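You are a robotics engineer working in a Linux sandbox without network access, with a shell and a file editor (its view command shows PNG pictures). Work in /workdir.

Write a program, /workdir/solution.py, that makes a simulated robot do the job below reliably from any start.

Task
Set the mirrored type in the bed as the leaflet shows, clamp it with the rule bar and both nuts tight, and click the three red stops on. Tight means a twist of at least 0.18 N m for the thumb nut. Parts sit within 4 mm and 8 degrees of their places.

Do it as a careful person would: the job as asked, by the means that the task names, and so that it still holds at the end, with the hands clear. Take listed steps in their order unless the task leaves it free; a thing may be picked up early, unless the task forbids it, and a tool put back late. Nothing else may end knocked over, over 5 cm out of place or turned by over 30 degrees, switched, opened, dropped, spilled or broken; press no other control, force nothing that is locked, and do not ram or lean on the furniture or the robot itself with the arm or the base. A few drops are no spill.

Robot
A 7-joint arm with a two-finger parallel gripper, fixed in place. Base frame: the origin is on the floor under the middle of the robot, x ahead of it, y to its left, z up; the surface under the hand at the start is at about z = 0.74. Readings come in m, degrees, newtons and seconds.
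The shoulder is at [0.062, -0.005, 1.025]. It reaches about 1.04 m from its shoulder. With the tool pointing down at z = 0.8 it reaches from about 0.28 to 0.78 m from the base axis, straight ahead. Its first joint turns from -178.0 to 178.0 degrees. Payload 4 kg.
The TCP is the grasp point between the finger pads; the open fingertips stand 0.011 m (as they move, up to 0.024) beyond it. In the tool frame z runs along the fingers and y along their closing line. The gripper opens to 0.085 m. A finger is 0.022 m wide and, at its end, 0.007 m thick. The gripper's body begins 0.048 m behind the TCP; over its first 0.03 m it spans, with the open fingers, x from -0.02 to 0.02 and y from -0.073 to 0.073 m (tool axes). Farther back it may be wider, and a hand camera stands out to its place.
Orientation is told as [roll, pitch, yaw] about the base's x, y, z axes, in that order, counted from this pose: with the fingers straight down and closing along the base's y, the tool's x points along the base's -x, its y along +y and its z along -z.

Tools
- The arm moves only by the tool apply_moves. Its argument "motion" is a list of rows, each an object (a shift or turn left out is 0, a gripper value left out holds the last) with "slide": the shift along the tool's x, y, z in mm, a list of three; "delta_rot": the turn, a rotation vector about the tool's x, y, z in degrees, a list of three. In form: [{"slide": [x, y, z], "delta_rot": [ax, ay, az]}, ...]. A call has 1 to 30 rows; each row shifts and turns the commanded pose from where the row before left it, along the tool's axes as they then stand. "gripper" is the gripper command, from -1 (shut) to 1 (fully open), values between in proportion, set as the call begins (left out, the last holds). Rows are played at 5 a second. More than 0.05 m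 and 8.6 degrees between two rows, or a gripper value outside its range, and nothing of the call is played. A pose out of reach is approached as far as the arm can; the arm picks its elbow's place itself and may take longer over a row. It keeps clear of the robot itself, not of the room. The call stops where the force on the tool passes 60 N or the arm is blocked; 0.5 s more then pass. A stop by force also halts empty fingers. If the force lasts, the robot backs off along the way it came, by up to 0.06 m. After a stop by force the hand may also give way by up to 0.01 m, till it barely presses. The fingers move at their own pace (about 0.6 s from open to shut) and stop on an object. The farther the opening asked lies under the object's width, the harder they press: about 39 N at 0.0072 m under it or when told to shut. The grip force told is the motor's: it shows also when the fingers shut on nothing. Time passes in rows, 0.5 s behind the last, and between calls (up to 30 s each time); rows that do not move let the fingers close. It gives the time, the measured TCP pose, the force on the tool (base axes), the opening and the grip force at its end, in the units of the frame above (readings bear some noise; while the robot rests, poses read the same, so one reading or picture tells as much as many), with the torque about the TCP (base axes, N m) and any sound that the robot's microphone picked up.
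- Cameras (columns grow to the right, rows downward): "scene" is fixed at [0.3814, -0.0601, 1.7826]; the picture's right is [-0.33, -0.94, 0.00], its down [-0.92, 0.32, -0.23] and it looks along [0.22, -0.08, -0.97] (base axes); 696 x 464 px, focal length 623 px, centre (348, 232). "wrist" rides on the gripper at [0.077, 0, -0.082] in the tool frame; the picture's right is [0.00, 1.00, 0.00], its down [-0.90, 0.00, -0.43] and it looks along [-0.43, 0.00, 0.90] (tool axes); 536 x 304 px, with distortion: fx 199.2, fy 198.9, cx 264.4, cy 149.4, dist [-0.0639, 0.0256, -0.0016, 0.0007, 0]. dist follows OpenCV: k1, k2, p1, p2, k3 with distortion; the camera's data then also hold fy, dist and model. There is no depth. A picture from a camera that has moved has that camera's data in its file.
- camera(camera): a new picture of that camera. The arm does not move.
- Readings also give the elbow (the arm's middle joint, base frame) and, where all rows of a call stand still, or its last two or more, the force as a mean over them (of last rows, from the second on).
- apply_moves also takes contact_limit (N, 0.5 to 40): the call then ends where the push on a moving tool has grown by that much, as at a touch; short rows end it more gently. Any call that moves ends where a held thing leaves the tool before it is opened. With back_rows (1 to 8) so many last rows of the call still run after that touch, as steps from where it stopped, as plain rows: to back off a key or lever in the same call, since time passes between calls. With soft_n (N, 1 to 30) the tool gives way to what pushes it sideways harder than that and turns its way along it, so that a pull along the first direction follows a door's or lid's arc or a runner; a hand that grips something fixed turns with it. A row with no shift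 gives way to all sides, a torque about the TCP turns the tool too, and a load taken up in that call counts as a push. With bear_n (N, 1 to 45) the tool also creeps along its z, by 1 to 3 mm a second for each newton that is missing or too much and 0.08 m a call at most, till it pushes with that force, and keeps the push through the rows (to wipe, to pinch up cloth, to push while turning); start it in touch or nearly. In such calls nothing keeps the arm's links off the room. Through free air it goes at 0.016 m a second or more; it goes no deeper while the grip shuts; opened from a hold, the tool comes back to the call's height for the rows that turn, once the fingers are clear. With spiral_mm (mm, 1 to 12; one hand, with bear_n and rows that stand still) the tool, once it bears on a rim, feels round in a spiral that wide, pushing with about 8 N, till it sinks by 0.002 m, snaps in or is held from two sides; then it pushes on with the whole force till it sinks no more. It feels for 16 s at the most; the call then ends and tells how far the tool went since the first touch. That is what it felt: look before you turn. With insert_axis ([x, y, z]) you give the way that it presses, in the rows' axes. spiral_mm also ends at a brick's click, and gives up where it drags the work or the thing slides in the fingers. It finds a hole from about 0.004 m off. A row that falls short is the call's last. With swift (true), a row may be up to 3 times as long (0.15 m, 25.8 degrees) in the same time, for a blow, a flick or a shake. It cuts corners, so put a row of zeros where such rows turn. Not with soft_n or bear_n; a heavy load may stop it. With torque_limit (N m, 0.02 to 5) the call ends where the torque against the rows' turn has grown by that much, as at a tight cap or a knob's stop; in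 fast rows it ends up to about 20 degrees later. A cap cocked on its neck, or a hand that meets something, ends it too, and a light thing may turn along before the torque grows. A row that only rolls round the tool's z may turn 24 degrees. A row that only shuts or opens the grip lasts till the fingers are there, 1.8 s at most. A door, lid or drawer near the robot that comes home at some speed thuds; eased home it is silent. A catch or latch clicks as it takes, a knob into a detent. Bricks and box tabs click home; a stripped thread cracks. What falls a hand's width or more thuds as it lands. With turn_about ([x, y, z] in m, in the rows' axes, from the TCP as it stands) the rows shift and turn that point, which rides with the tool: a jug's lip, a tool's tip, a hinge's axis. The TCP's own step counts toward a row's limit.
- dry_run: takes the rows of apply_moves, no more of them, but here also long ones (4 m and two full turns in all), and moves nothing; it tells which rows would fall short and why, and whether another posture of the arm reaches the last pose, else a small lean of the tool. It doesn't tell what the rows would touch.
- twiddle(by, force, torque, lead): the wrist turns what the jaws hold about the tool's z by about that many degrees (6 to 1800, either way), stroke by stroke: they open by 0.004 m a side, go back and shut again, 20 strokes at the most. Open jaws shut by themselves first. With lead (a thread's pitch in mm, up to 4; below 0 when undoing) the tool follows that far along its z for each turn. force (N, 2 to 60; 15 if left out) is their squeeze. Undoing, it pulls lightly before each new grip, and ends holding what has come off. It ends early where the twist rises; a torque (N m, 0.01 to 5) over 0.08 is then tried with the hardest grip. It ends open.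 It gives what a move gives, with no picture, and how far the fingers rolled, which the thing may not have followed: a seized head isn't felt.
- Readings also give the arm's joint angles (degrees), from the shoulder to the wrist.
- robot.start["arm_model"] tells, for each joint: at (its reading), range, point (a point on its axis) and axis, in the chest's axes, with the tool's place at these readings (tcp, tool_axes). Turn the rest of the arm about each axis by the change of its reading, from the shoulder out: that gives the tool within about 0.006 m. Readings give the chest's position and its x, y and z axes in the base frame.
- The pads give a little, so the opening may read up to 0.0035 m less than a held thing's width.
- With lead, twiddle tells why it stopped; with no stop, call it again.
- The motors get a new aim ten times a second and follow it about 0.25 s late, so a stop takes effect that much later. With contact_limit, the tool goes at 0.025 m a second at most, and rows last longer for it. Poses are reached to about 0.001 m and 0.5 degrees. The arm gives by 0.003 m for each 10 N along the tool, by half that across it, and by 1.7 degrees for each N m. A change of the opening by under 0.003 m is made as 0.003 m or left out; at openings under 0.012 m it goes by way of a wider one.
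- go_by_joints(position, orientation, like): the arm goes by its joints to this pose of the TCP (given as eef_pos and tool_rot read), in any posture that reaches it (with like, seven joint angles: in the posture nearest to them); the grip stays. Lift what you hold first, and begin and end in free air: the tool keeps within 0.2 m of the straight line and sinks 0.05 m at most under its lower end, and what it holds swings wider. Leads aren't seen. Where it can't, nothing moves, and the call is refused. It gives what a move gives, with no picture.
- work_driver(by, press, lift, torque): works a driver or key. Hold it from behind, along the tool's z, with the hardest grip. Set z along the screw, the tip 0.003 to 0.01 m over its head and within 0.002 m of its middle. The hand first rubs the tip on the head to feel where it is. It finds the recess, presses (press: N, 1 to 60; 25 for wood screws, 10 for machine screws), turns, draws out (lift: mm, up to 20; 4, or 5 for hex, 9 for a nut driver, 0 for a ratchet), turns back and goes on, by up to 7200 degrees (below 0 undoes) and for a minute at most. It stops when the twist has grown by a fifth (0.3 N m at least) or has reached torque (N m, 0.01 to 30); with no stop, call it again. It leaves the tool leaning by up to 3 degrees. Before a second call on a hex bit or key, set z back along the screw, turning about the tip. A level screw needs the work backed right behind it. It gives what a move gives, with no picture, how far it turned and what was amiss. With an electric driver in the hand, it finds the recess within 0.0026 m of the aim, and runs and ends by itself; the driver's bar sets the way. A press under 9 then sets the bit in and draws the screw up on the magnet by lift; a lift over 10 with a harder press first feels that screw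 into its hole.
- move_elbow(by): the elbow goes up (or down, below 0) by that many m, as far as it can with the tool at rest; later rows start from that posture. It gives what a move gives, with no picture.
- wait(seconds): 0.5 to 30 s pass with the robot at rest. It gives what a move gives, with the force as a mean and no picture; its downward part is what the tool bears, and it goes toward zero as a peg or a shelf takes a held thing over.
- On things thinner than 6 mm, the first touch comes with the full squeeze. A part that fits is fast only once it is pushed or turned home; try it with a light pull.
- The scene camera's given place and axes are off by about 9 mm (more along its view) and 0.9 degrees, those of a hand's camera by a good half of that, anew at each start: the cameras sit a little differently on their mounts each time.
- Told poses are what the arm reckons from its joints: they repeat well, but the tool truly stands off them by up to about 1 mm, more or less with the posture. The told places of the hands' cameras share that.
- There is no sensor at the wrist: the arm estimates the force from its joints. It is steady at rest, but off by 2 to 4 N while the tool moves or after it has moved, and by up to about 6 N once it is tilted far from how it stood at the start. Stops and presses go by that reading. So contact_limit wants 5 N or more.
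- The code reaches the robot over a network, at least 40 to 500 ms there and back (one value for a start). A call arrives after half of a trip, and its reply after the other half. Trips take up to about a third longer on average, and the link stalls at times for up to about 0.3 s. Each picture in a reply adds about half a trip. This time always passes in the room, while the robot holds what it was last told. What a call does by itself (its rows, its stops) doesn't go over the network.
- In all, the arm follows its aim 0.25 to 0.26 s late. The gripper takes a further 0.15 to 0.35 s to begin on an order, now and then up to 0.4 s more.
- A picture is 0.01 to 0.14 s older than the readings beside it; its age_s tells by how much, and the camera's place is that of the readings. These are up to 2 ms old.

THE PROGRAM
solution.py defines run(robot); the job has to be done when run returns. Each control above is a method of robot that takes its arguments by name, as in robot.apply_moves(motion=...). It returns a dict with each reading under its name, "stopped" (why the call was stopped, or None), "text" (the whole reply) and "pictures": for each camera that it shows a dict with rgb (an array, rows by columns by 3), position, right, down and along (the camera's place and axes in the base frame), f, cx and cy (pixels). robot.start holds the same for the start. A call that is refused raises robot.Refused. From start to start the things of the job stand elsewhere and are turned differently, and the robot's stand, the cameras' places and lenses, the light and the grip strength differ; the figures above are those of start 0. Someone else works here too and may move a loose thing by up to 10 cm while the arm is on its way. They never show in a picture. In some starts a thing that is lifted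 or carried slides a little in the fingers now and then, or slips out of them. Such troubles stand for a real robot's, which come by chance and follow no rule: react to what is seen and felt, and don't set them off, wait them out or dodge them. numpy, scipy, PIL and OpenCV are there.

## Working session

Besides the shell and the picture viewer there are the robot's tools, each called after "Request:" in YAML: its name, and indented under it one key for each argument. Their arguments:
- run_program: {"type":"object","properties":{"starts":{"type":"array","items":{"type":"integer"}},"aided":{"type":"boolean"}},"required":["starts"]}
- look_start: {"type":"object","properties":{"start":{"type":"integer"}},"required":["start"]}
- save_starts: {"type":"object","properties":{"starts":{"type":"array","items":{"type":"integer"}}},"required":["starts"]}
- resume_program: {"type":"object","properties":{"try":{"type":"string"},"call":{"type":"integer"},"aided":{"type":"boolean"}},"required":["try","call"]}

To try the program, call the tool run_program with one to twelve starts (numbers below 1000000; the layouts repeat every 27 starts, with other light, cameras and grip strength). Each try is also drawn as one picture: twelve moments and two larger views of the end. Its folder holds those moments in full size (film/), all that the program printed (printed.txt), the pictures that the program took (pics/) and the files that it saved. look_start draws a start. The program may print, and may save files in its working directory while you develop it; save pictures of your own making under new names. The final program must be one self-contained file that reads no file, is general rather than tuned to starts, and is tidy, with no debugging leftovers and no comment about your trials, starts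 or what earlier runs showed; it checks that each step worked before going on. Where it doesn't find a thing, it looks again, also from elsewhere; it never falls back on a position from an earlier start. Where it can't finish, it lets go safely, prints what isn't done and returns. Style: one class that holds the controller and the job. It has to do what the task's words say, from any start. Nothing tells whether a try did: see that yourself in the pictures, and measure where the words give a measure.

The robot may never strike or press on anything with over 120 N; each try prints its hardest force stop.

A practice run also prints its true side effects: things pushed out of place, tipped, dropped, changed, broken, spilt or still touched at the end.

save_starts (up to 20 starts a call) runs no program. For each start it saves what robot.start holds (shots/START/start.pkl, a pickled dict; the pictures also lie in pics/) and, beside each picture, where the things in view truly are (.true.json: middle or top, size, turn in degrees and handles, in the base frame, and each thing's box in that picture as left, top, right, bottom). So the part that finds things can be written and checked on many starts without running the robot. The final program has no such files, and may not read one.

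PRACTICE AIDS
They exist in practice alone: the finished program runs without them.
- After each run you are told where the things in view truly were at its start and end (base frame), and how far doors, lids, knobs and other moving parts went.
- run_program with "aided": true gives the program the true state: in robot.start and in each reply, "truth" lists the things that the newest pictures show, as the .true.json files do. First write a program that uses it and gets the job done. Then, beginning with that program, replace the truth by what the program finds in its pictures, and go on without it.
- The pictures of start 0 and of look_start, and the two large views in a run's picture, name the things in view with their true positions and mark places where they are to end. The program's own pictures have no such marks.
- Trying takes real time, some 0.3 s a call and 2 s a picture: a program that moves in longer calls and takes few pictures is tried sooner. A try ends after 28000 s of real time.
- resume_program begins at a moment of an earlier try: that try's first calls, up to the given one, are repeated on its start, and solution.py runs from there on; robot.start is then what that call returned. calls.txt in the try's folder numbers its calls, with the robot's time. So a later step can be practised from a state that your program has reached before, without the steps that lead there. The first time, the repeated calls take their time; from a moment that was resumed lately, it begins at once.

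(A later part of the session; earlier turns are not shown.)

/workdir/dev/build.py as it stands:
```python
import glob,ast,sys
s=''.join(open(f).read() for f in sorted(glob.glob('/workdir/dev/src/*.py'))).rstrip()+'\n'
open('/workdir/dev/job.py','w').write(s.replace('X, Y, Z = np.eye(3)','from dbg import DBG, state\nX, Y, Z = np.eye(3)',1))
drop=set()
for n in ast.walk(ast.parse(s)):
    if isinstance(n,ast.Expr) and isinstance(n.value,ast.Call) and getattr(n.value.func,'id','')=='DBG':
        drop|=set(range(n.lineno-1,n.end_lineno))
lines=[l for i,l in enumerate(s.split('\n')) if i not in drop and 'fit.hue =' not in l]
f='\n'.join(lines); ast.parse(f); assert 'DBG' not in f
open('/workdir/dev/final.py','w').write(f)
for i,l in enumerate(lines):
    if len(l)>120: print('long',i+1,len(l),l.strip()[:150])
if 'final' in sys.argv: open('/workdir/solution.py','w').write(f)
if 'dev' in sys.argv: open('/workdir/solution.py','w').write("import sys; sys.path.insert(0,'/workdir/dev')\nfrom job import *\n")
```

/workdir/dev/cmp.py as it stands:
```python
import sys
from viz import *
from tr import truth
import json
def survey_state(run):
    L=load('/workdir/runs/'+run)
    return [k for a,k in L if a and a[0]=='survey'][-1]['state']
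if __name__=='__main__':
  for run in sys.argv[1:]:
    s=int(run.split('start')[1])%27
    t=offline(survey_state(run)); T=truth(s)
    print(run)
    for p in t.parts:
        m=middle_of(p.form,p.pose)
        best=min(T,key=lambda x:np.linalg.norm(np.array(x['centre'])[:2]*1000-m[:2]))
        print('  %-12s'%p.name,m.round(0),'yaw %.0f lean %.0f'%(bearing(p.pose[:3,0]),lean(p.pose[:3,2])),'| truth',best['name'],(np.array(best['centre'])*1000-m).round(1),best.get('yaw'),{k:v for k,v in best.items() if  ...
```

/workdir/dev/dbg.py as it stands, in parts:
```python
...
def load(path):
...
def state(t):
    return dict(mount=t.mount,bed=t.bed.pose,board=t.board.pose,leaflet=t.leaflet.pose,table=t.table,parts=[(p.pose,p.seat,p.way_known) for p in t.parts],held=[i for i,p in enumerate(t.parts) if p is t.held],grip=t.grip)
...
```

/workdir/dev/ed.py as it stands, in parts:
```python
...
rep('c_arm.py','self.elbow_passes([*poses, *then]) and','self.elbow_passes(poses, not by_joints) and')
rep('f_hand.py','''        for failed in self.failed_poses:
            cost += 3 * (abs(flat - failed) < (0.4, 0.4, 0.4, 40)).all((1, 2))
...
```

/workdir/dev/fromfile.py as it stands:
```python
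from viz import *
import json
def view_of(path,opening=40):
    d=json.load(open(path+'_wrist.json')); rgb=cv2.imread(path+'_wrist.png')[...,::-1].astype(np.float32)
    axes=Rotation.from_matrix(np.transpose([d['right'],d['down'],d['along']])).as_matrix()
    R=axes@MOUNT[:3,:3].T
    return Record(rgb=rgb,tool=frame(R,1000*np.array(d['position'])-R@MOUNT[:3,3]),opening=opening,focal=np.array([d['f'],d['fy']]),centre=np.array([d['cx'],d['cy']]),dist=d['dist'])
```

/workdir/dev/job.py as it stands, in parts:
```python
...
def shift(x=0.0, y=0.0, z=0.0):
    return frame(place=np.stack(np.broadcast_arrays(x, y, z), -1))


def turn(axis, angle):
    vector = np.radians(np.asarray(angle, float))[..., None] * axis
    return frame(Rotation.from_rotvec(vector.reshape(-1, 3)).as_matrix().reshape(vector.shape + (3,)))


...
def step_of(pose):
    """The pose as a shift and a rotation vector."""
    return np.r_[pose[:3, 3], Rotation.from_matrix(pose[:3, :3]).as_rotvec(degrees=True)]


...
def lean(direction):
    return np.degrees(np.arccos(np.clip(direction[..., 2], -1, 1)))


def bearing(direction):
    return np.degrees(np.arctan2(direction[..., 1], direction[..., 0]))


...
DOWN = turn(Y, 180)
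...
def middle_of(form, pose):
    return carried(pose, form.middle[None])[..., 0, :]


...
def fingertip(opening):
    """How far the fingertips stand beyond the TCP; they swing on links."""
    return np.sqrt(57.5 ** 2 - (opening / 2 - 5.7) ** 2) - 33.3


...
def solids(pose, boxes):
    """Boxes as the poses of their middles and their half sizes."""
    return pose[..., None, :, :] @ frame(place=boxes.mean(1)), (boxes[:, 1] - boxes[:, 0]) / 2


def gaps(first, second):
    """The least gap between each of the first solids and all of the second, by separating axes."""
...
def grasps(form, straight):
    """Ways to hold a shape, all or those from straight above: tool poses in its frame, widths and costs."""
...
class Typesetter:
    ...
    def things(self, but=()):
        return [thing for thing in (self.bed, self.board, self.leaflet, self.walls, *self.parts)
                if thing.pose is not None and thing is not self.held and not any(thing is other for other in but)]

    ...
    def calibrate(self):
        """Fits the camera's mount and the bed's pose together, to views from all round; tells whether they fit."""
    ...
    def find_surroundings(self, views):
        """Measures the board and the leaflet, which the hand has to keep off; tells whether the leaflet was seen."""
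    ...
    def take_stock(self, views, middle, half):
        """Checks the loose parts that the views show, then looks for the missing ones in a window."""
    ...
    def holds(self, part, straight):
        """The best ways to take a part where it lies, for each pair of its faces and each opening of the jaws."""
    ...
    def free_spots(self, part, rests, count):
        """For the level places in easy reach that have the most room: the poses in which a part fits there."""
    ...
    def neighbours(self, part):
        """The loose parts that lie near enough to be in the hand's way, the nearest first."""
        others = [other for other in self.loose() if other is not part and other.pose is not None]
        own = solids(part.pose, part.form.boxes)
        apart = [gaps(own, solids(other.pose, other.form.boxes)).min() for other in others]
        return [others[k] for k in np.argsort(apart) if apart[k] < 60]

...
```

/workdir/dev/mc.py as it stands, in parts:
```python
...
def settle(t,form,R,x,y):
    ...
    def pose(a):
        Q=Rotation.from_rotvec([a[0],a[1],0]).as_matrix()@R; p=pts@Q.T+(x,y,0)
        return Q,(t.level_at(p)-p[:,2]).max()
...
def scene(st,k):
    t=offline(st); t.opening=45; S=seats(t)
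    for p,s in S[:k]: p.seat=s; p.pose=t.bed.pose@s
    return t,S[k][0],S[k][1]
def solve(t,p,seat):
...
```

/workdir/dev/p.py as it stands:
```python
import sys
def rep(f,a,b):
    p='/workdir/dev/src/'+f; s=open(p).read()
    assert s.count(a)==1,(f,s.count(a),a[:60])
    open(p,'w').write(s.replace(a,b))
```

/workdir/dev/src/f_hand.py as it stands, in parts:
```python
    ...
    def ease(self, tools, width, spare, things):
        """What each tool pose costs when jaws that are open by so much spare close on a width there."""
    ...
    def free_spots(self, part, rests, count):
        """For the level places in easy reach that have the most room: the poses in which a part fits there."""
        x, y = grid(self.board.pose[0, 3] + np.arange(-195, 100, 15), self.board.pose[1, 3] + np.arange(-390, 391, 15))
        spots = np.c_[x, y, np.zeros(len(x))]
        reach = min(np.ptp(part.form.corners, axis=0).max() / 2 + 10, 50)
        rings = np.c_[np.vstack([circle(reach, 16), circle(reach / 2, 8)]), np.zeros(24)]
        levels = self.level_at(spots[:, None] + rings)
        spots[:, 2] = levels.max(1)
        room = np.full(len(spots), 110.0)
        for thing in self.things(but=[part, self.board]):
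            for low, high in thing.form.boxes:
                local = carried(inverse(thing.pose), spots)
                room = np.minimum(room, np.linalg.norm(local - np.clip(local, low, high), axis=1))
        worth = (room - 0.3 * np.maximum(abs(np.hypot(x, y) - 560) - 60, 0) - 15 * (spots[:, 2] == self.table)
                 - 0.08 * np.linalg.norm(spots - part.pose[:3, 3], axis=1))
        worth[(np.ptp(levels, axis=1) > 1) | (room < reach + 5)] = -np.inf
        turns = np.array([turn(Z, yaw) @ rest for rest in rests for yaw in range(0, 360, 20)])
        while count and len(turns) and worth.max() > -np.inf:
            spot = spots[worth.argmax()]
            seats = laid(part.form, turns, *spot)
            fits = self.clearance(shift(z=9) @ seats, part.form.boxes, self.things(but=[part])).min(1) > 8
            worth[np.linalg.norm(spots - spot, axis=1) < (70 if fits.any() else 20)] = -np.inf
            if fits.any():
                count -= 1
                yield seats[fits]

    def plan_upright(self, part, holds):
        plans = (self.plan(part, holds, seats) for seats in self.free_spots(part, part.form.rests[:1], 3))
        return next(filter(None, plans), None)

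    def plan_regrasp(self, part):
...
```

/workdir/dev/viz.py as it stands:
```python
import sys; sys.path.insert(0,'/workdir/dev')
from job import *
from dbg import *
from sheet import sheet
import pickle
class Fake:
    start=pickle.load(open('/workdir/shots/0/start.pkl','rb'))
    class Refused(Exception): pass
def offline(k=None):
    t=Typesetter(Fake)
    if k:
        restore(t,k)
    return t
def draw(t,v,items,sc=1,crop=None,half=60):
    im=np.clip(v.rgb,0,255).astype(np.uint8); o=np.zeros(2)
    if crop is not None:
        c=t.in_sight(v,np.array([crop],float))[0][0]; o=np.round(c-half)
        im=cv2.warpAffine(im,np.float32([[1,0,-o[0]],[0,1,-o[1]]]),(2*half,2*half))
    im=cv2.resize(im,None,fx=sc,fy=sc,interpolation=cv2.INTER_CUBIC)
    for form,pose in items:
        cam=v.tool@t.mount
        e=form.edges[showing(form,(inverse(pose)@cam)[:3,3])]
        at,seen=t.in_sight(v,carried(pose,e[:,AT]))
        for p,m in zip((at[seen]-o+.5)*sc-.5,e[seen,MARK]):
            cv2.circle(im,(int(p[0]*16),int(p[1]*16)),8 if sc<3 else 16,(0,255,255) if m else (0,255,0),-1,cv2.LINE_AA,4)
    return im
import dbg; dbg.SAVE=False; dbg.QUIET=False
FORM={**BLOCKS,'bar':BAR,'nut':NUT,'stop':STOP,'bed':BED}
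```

```bash
cd /workdir/dev; cat > y4.py <<'E'
from fromfile import *
import glob,os,viz
viz.Fake.start=pickle.load(open('/workdir/shots/248/start.pkl','rb'))
P='/workdir/runs/040_start248/pics/'
N=sorted(int(os.path.basename(f).split('_')[0]) for f in glob.glob(P+'*_wrist.png'))
V={n:view_of(P+'%03d'%n,85) for n in N if 0<n<105}
dbg.QUIET=True
t=offline(); print(t.shoulder,t.links)
t.bed.pose=shift(581,186,761)@turn(Z,161); t.board.pose=shift(643,175,749); t.walls.pose=t.board.pose.copy()
cal=iter([[V[n]] for n in (13,16,20,23,28,33,38)])
t.look_at=lambda *a,**k: next(cal)
print(t.calibrate(),step_of(t.bed.pose))
sweep=[V[n] for n in N if 44<=n<=101]
print(t.find_surroundings([V[5],V[9]]+sweep),step_of(t.board.pose),step_of(t.leaflet.pose))
t.look_at=lambda *a,**k: []
t.take_stock(sweep, t.board.pose[:3, 3] + (45, 0, 0), (300, 520))
pickle.dump(state(t),open('s248.pkl','wb'))
from mc import scene,solve
t,p,seat=scene(state(t),7); print(p.name,solve(t,p,seat),p.pose[:3,3],t.holds(p,True))
for s in t.free_spots(p,p.form.rests[:1],6): print(s[0,:3,3],np.hypot(*s[0,:2,3]))
E
python y4.py; rm -f dbg.txt
```

```text
[  59.9    0.  1024.8] [420.79 314.45 309.5 ]
True [580.44 185.36 761.76   0.04  -0.03 161.19]
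True [642.06 174.35 749.76   0.    -0.     0.06] [868.93 162.27 745.34   2.47 -59.76   4.22]
W (True, ['w34 c2.0>0']) [657.06 369.35 749.76] [namespace(width=32, opening=46, poses=array([[[-1.  ,  0.  ,  0.  ,  2.  ],
        [ 0.  ,  1.  ,  0.  ,  0.  ],
        [-0.  ,  0.  , -1.  , 31.77],
        [ 0.  ,  0.  ,  0.  ,  1.  ]],

       [[-1.  ,  0.  ,  0.  ,  2.  ],
        [ 0.  ,  1.  ,  0.  ,  0.  ],
        [-0.  ,  0.  , -1.  , 32.77],
        [ 0.  ,  0.  ,  0.  ,  1.  ]],

       [[-1.  ,  0.  ,  0.  , -2.  ],
        [ 0.  ,  1.  ,  0.  ,  0.  ],
        [-0.  ,  0.  , -1.  , 31.77],
        [ 0.  ,  0.  ,  0.  ,  1.  ]],

       ...,

       [[-1.  ,  0.  ,  0.  , -9.  ],
        [ 0.  ,  1.  ,  0.  ,  0.  ],
        [-0.  ,  0.  , -1.  , 34.77],
        [ 0.  ,  0.  ,  0.  ,  1.  ]],

       [[ 1.  ,  0.  ,  0.  , -9.  ],
        [ 0.  , -1.  ,  0.  , -0.  ],
        [ 0.  ,  0.  , -1.  , 33.77],
        [ 0.  ,  0.  ,  0.  ,  1.  ]],

       [[ 1.  ,  0.  ,  0.  , -9.  ],
        [ 0.  , -1.  ,  0.  , -0.  ],
        [ 0.  ,  0.  , -1.  , 34.77],
        [ 0.  ,  0.  ,  0.  ,  1.  ]]], shape=(152, 4, 4)), tools=array([[[  1.  ,  -0.  ,  -0.  , 655.06],
        [ -0.  ,  -1.  ,   0.  , 369.35],
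        [ -0.  ,   0.  ,  -1.  , 781.53],
        [  0.  ,   0.  ,   0.  ,   1.  ]],

       [[  1.  ,  -0.  ,  -0.  , 655.06],
        [ -0.  ,  -1.  ,   0.  , 369.35],
        [ -0.  ,   0.  ,  -1.  , 782.53],
        [  0.  ,   0.  ,   0.  ,   1.  ]],

       [[  1.  ,  -0.  ,  -0.  , 659.06],
        [ -0.  ,  -1.  ,   0.  , 369.35],
        [ -0.  ,   0.  ,  -1.  , 781.53],
        [  0.  ,   0.  ,   0.  ,   1.  ]],

       ...,

       [[  1.  ,  -0.  ,  -0.  , 666.06],
        [ -0.  ,  -1.  ,   0.  , 369.35],
        [ -0.  ,   0.  ,  -1.  , 784.53],
        [  0.  ,   0.  ,   0.  ,   1.  ]],

       [[ -1.  ,   0.  ,  -0.  , 666.06],
        [  0.  ,   1.  ,   0.  , 369.35],
        [  0.  ,   0.  ,  -1.  , 783.53],
        [  0.  ,   0.  ,   0.  ,   1.  ]],

       [[ -1.  ,   0.  ,  -0.  , 666.06],
        [  0.  ,   1.  ,   0.  , 369.35],
        [  0.  ,   0.  ,  -1.  , 784.53],
        [  0.  ,   0.  ,   0.  ,   1.  ]]], shape=(152, 4, 4)), costs=array([1.76, 1.78, 1.83, 1.83, 1.85, 1.85, 1.89, 1.91, 1.97, 1.99, 2.  , 2.02, 2.03, 2.03, 2.04, 2.05, 2.05, 2.05, 2.06, 2.06, 2.07, 2.08, 2.08, 2.09, 2.09, 2.09, 2.1 , 2.1 , 2.11, 2.11, 2.12, 2.12,
       2.13, 2.13, 2.14, 2.14, 2.14, 2.15, 2.16, 2.16, 2.16, 2.17, 2.17, 2.18, 2.18, 2.19, 2.19, 2.2 , 2.2 , 2.21, 2.21, 2.21, 2.22, 2.22, 2.22, 2.23, 2.23, 2.23, 2.23, 2.25, 2.25, 2.25, 2.26, 2.26,
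       2.26, 2.27, 2.27, 2.28, 2.28, 2.28, 2.29, 2.29, 2.29, 2.29, 2.29, 2.3 , 2.3 , 2.31, 2.31, 2.32, 2.33, 2.33, 2.33, 2.33, 2.34, 2.34, 2.35, 2.35, 2.35, 2.36, 2.36, 2.37, 2.38, 2.38, 2.39, 2.39,
       2.39, 2.4 , 2.4 , 2.4 , 2.41, 2.41, 2.42, 2.42, 2.42, 2.43, 2.44, 2.44, 2.44, 2.45, 2.45, 2.45, 2.46, 2.46, 2.46, 2.46, 2.47, 2.48, 2.48, 2.49, 2.49, 2.5 , 2.5 , 2.51, 2.52, 2.52, 2.52, 2.52,
       2.53, 2.54, 2.54, 2.56, 2.56, 2.56, 2.58, 2.59, 2.59, 2.61, 2.62, 2.63, 2.65, 2.65, 2.69, 2.7 , 2.71, 2.72, 2.75, 2.77, 2.78, 2.79, 2.82, 2.85])), namespace(width=32, opening=40, poses=array([[[-1.  ,  0.  ,  0.  ,  2.  ],
        [ 0.  ,  1.  ,  0.  ,  0.  ],
        [-0.  ,  0.  , -1.  , 31.77],
        [ 0.  ,  0.  ,  0.  ,  1.  ]],

       [[-1.  ,  0.  ,  0.  ,  2.  ],
        [ 0.  ,  1.  ,  0.  ,  0.  ],
        [-0.  ,  0.  , -1.  , 32.77],
        [ 0.  ,  0.  ,  0.  ,  1.  ]],

       [[-1.  ,  0.  ,  0.  , -2.  ],
        [ 0.  ,  1.  ,  0.  ,  0.  ],
        [-0.  ,  0.  , -1.  , 31.77],
        [ 0.  ,  0.  ,  0.  ,  1.  ]],

       ...,

       [[-1.  ,  0.  ,  0.  , -9.  ],
        [ 0.  ,  1.  ,  0.  ,  0.  ],
        [-0.  ,  0.  , -1.  , 34.77],
        [ 0.  ,  0.  ,  0.  ,  1.  ]],

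       [[ 1.  ,  0.  ,  0.  , -9.  ],
        [ 0.  , -1.  ,  0.  , -0.  ],
        [ 0.  ,  0.  , -1.  , 33.77],
        [ 0.  ,  0.  ,  0.  ,  1.  ]],

       [[ 1.  ,  0.  ,  0.  , -9.  ],
        [ 0.  , -1.  ,  0.  , -0.  ],
        [ 0.  ,  0.  , -1.  , 34.77],
        [ 0.  ,  0.  ,  0.  ,  1.  ]]], shape=(152, 4, 4)), tools=array([[[  1.  ,  -0.  ,  -0.  , 655.06],
        [ -0.  ,  -1.  ,   0.  , 369.35],
        [ -0.  ,   0.  ,  -1.  , 781.53],
        [  0.  ,   0.  ,   0.  ,   1.  ]],

       [[  1.  ,  -0.  ,  -0.  , 655.06],
        [ -0.  ,  -1.  ,   0.  , 369.35],
        [ -0.  ,   0.  ,  -1.  , 782.53],
        [  0.  ,   0.  ,   0.  ,   1.  ]],

       [[  1.  ,  -0.  ,  -0.  , 659.06],
        [ -0.  ,  -1.  ,   0.  , 369.35],
        [ -0.  ,   0.  ,  -1.  , 781.53],
        [  0.  ,   0.  ,   0.  ,   1.  ]],

       ...,

       [[  1.  ,  -0.  ,  -0.  , 666.06],
        [ -0.  ,  -1.  ,   0.  , 369.35],
        [ -0.  ,   0.  ,  -1.  , 784.53],
        [  0.  ,   0.  ,   0.  ,   1.  ]],

       [[ -1.  ,   0.  ,  -0.  , 666.06],
        [  0.  ,   1.  ,   0.  , 369.35],
        [  0.  ,   0.  ,  -1.  , 783.53],
        [  0.  ,   0.  ,   0.  ,   1.  ]],

       [[ -1.  ,   0.  ,  -0.  , 666.06],
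        [  0.  ,   1.  ,   0.  , 369.35],
        [  0.  ,   0.  ,  -1.  , 784.53],
        [  0.  ,   0.  ,   0.  ,   1.  ]]], shape=(152, 4, 4)), costs=array([3.26, 3.28, 3.33, 3.33, 3.35, 3.35, 3.39, 3.41, 3.47, 3.49, 3.5 , 3.52, 3.53, 3.53, 3.54, 3.55, 3.55, 3.55, 3.56, 3.56, 3.57, 3.58, 3.58, 3.59, 3.59, 3.59, 3.6 , 3.6 , 3.61, 3.61, 3.62, 3.62,
       3.63, 3.63, 3.64, 3.64, 3.64, 3.65, 3.66, 3.66, 3.66, 3.67, 3.67, 3.68, 3.68, 3.69, 3.69, 3.7 , 3.7 , 3.71, 3.71, 3.71, 3.72, 3.72, 3.72, 3.73, 3.73, 3.73, 3.73, 3.75, 3.75, 3.75, 3.76, 3.76,
       3.76, 3.77, 3.77, 3.78, 3.78, 3.78, 3.79, 3.79, 3.79, 3.79, 3.79, 3.8 , 3.8 , 3.81, 3.81, 3.82, 3.83, 3.83, 3.83, 3.83, 3.84, 3.84, 3.85, 3.85, 3.85, 3.86, 3.86, 3.87, 3.88, 3.88, 3.89, 3.89,
       3.89, 3.9 , 3.9 , 3.9 , 3.91, 3.91, 3.92, 3.92, 3.92, 3.93, 3.94, 3.94, 3.94, 3.95, 3.95, 3.95, 3.96, 3.96, 3.96, 3.96, 3.97, 3.98, 3.98, 3.99, 3.99, 4.  , 4.  , 4.01, 4.02, 4.02, 4.02, 4.02,
       4.03, 4.04, 4.04, 4.06, 4.06, 4.06, 4.08, 4.09, 4.09, 4.11, 4.12, 4.13, 4.15, 4.15, 4.19, 4.2 , 4.21, 4.22, 4.25, 4.27, 4.28, 4.29, 4.32, 4.35]))]
[657.06 369.35 749.76] 753.7564175160129
[447.06 519.35 740.76] 685.2637588753602
[ 507.06 -215.65  740.76] 551.0163144327391
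[687.06 444.35 749.76] 818.2295196021134
[582.06 339.35 749.76] 673.7607099834504
[612.06   9.35 749.76] 612.1342120671039
```

```bash
cd /workdir/dev; python - <<'E'
from p import rep
rep('f_hand.py','''        worth[(np.ptp(levels, axis=1) > 1) | (room < reach + 5)] = -np.inf
''','''        worth[(np.ptp(levels, axis=1) > 1) | (room < reach + 5) | (np.hypot(x, y) > 735)] = -np.inf
''')
rep('f_hand.py','''        plans = (self.plan(part, holds, seats) for seats in self.free_spots(part, part.form.rests[:1], 3))
        return next(filter(None, plans), None)
''','''        """A way to stand a part where it can then be taken from straight above, whichever way round is needed."""
        ways, = grasps(part.form, True)
        tools = ways.poses[ways.costs.argmin()] @ turn(Z, (0, 180))
        for seats in self.free_spots(part, part.form.rests[:1], 3):
            takes = (self.ease(seats[:, None] @ tools, ways.width, 20, self.things(but=[part])) < np.inf).sum(1)
            handy = seats[takes * len(part.form.spins) >= 2]
            plan = self.plan(part, holds, handy) if len(handy) else None
            if plan:
                return plan
        return None
''')
E
python build.py; cat > mc2.py <<'E'
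# whole-job planning on perturbed surveys: usage mc2.py seed N
import sys,time,glob
from mc import *
rng=np.random.default_rng(int(sys.argv[1]))
states=[survey_state(r) for r in sorted(glob.glob('../runs/033_*')+glob.glob('../runs/035_*'))]+[pickle.load(open(f,'rb')) for f in ('s248.pkl',)]
states=states[int(sys.argv[1])%2::2]
for n in range(int(sys.argv[2])):
    st=states[n%len(states)]; t=offline(st); t.opening=45; t0=time.time(); out=[]
    if n>=len(states):
        t.shoulder=t.shoulder+rng.normal(0,4,3); t.board.pose=shift(*rng.normal(0,1,2))@t.board.pose
    S=seats(t); moved=rng.choice(16,3,replace=False) if n>=len(states) else []
    for k,(p,seat) in enumerate(S):
        if p.pose is None: continue
        if k in moved:
            for _ in range(30):
                a=rng.uniform(0,6.28); m=middle_of(p.form,p.pose); xy=m[:2]+rng.uniform(20,100)*np.array([np.cos(a),np.sin(a)])
                P=settle(t,p.form,(turn(Z,rng.normal(0,25))@p.pose)[:3,:3],*xy)
                if min(gaps(solids(P,p.form.boxes),solids(o.pose,o.form.boxes)).min() for o in t.things(but=[p,t.board]))>4 and np.hypot(*xy)<930: p.pose=P; break
        m=middle_of(p.form,p.pose); l=lean(p.pose[:3,2])
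        ok,log=solve(t,p,seat)
        if not ok or len(log)>2 or 'shove' in log or (len(log)>1 and l<45): out.append('%s %s%s r%.0f t%.0f %s'%('ok' if ok else 'BAD',p.name,'*'*(k in moved),np.hypot(*m[:2]),l,log))
        p.seat=seat; p.pose=t.bed.pose@seat
    print(n,'%.0fs'%(time.time()-t0),out,flush=True)
E
export OMP_NUM_THREADS=1 OPENBLAS_NUM_THREADS=1; python mc2.py 0 65 > w0.txt & python mc2.py 1 60 > w1.txt; wait; cat w0.txt w1.txt | grep -v "\[\]$"
```

```text
Still running in the background as job /tmp/bash_jobs.1000/931db1264e72 (pid 11522).
```

```bash
cd /workdir/dev; wc -l w0.txt w1.txt; cat w0.txt w1.txt | grep -v "\[\]$" | cut -c1-260
```

```text
  37 w0.txt
  41 w1.txt
  78 total
0 146s ["BAD first nut r453 t48 ['w25 c2.0>90', 'w25 c0.2>90', 'w25 c0.2>90', 'w25 c0.2>90', 'w25 c0.2>90', 'LOOP']"]
13 151s ["BAD first nut r453 t48 ['w25 c2.0>90', 'w25 c0.2>90', 'w25 c0.2>90', 'w25 c0.2>90', 'w25 c0.2>90', 'LOOP']"]
24 25s ["ok third stop r551 t88 ['shove', 'w14 c3.7>0']"]
26 176s ["BAD first nut r453 t48 ['w25 c2.0>90', 'w25 c0.2>90', 'w25 c0.2>90', 'w25 c0.2>90', 'w25 c0.2>90', 'LOOP']"]
33 21s ["ok third stop r770 t91 ['shove', 'w14 c4.6>0']"]
10 135s ["BAD second nut r677 t31 ['w25 c2.2>90', 'w25 c0.2>90', 'w25 c0.2>90', 'w25 c0.2>90', 'w25 c0.2>90', 'LOOP']"]
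22 141s ["BAD second nut r677 t31 ['w25 c2.2>90', 'w25 c0.2>90', 'w25 c0.2>90', 'w25 c0.2>90', 'w25 c0.2>90', 'LOOP']"]
25 20s ["BAD H* r887 t0 ['NO PLAN']"]
30 28s ["BAD star* r868 t0 ['NO PLAN']"]
34 158s ["BAD second nut r677 t31 ['w25 c2.2>90', 'w25 c0.2>90', 'w25 c0.2>90', 'w25 c0.2>90', 'w25 c0.2>90', 'LOOP']"]
```

```bash
cd /workdir/dev; kill -- -$(cat /tmp/bash_jobs.1000/931db1264e72/pid); python - <<'E'
from p import rep
rep('f_hand.py','''        ways, = grasps(part.form, True)
        tools = ways.poses[ways.costs.argmin()] @ turn(Z, (0, 180))
''','''        faces = part.form.pinches[0]
        tools = faces.pose @ DOWN @ turn(Z, (0, 180)) @ shift(z=2 - fingertip(faces.width))
''')
rep('f_hand.py','@ tools, ways.width, 20,','@ tools, faces.width, 20,')
s=open('mc2.py').read()
s=s.replace("        ok,log=solve(t,p,seat)\n","        P0=p.pose; ok,log=solve(t,p,seat)\n        if not ok: p.pose=P0; pickle.dump((state(t),k,t.shoulder),open('bad_%s_%d_%d.pkl'%(sys.argv[1],n,k),'wb'))\n")
open('mc2.py','w').write(s)
E
python build.py; export OMP_NUM_THREADS=1 OPENBLAS_NUM_THREADS=1; python mc2.py 0 65 > w0.txt & python mc2.py 1 65 > w1.txt; wait; cat w0.txt w1.txt | grep -v "\[\]$"
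```

```text
Still running in the background as job /tmp/bash_jobs.1000/5bf40f6a05d7 (pid 11763).
```

```bash
cd /workdir/dev; sleep 240; wc -l w0.txt w1.txt; cat w0.txt w1.txt | grep -v "\[\]$" | cut -c1-260; ls bad_*
```

```text
  65 w0.txt
  65 w1.txt
 130 total
24 26s ["ok third stop r551 t88 ['shove', 'w14 c3.7>0']"]
33 18s ["ok third stop r770 t91 ['shove', 'w14 c4.6>0']"]
46 25s ["ok third stop r770 t91 ['shove', 'w14 c4.5>0']"]
63 23s ["ok third stop r551 t88 ['shove', 'w14 c3.7>0']"]
25 19s ["BAD H* r887 t0 ['NO PLAN']"]
30 24s ["BAD star* r868 t0 ['NO PLAN']"]
56 25s ["BAD rule bar* r817 t8 ['NO PLAN']"]
bad_1_25_3.pkl
bad_1_30_5.pkl
bad_1_56_10.pkl
```

```bash
cd /workdir/dev; cat > y5.py <<'E'
from mc import *
for f in sorted(glob.glob('bad_*.pkl')):
    st,k,sh=pickle.load(open(f,'rb')); t=offline(st); t.shoulder=sh; t.opening=45; p,seat=seats(t)[k]; P=p.pose
    print(f,p.name,middle_of(p.form,P),'yaw',bearing(P[:3,0]).round(),'lean',lean(P[:3,2]).round())
    own=solids(P,p.form.boxes)
    print([(getattr(o,'name',o.form.kind),round(gaps(own,solids(o.pose,o.form.boxes)).min())) for o in t.things(but=[p]) if gaps(own,solids(o.pose,o.form.boxes)).min()<120])
    print([(h.width,len(h.costs)) for h in t.holds(p,False)],[o.name for o in t.neighbours(p)])
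    L=t.leaflet.pose; t.leaflet.pose=None; print(' without leaflet',[(h.width,len(h.costs)) for h in t.holds(p,False)])
E
python y5.py
```

```text
bad_1_25_3.pkl H [811.78 358.27 751.09] yaw 134.0 lean 0.0
[('board', 61), ('leaflet', 27), ('star', 98), ('W', 116)]
[] []
 without leaflet [(25.0, 118), (25.0, 118)]
bad_1_30_5.pkl star [850.85 170.09 750.17] yaw 160.0 lean 0.0
[('board', 109), ('leaflet', 11)]
[] []
 without leaflet [(32, 70), (32, 64), (15.9, 57), (15.9, 57)]
bad_1_56_10.pkl rule bar [784.41 228.19 755.32] yaw 110.0 lean 8.0
[('bed', 67), ('board', 0), ('leaflet', 23), ('T', 114)]
[] []
 without leaflet []
```

```bash
cd /workdir/dev; rm bad_*.pkl; export OMP_NUM_THREADS=1 OPENBLAS_NUM_THREADS=1; (python mc.py run mc1.pkl > mc1.txt) & (python mc.py run mc10.pkl > mc10.txt; python mc.py run mc2.pkl $(seq 0 150) > mc2.txt); wait; grep -i bad mc1.txt mc2.txt mc10.txt
```

```text
Still running in the background as job /tmp/bash_jobs.1000/74a61001d250 (pid 12135).
```

```bash
cd /workdir/dev; cat /tmp/bash_jobs.1000/74a61001d250/stdout | cut -c1-200; python build.py final; python lint.py; cp final.py final_041.py; cmp final.py ../solution.py
```

```text
mc1.txt:203 BAD second nut r682 z14 up [-0. -0. -1.] bed [ 55. 103.] ['NO PLAN'] 18.6s
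mc1.txt:bad 1 of 250
mc2.txt:bad 0 of 151
mc10.txt:56 BAD rule bar r824 z14 up [-0.03 -0.12  0.99] bed [-64. 199.] ['NO PLAN'] 1.5s
mc10.txt:57 BAD rule bar r853 z15 up [ 0.04 -0.09  0.99] bed [  7. 283.] ['NO PLAN'] 1.5s
mc10.txt:bad 2 of 120
unused fn run
unused method __init__
unused field None
1661 lines
```

```bash
cd /workdir/dev; cat > y3.py <<'E'
from mc import *
cases=pickle.load(open('mc1.pkl','rb'))
for i in (203,):
    st,k,P=cases[i]; t,p,seat=scene(st,k); p.pose=P
    print(i,p.name,middle_of(p.form,P),P[:3,:3].round(2).tolist(),t.board.pose[:3,3])
    own=solids(P,p.form.boxes)
    print([(getattr(o,'name',o.form.kind),round(gaps(own,solids(o.pose,o.form.boxes)).min())) for o in t.things(but=[p]) if gaps(own,solids(o.pose,o.form.boxes)).min()<50])
    print([(h.width,len(h.costs),lean(-h.tools[:,:3,2]).max().round()) for h in t.holds(p,False)],[o.name for o in t.neighbours(p)])
E
python y3.py
```

```text
203 second nut [677.58 -75.01 755.02] [[-0.64, 0.77, 0.0], [0.77, 0.64, -0.0], [-0.0, -0.0, -1.0]] [693.01  25.78 749.72]
[('bed', 1), ('board', 0), ('N', 29), ('I', 35), ('G', 45)]
[(25, 72, np.float64(45.0)), (25, 72, np.float64(45.0))] []
```

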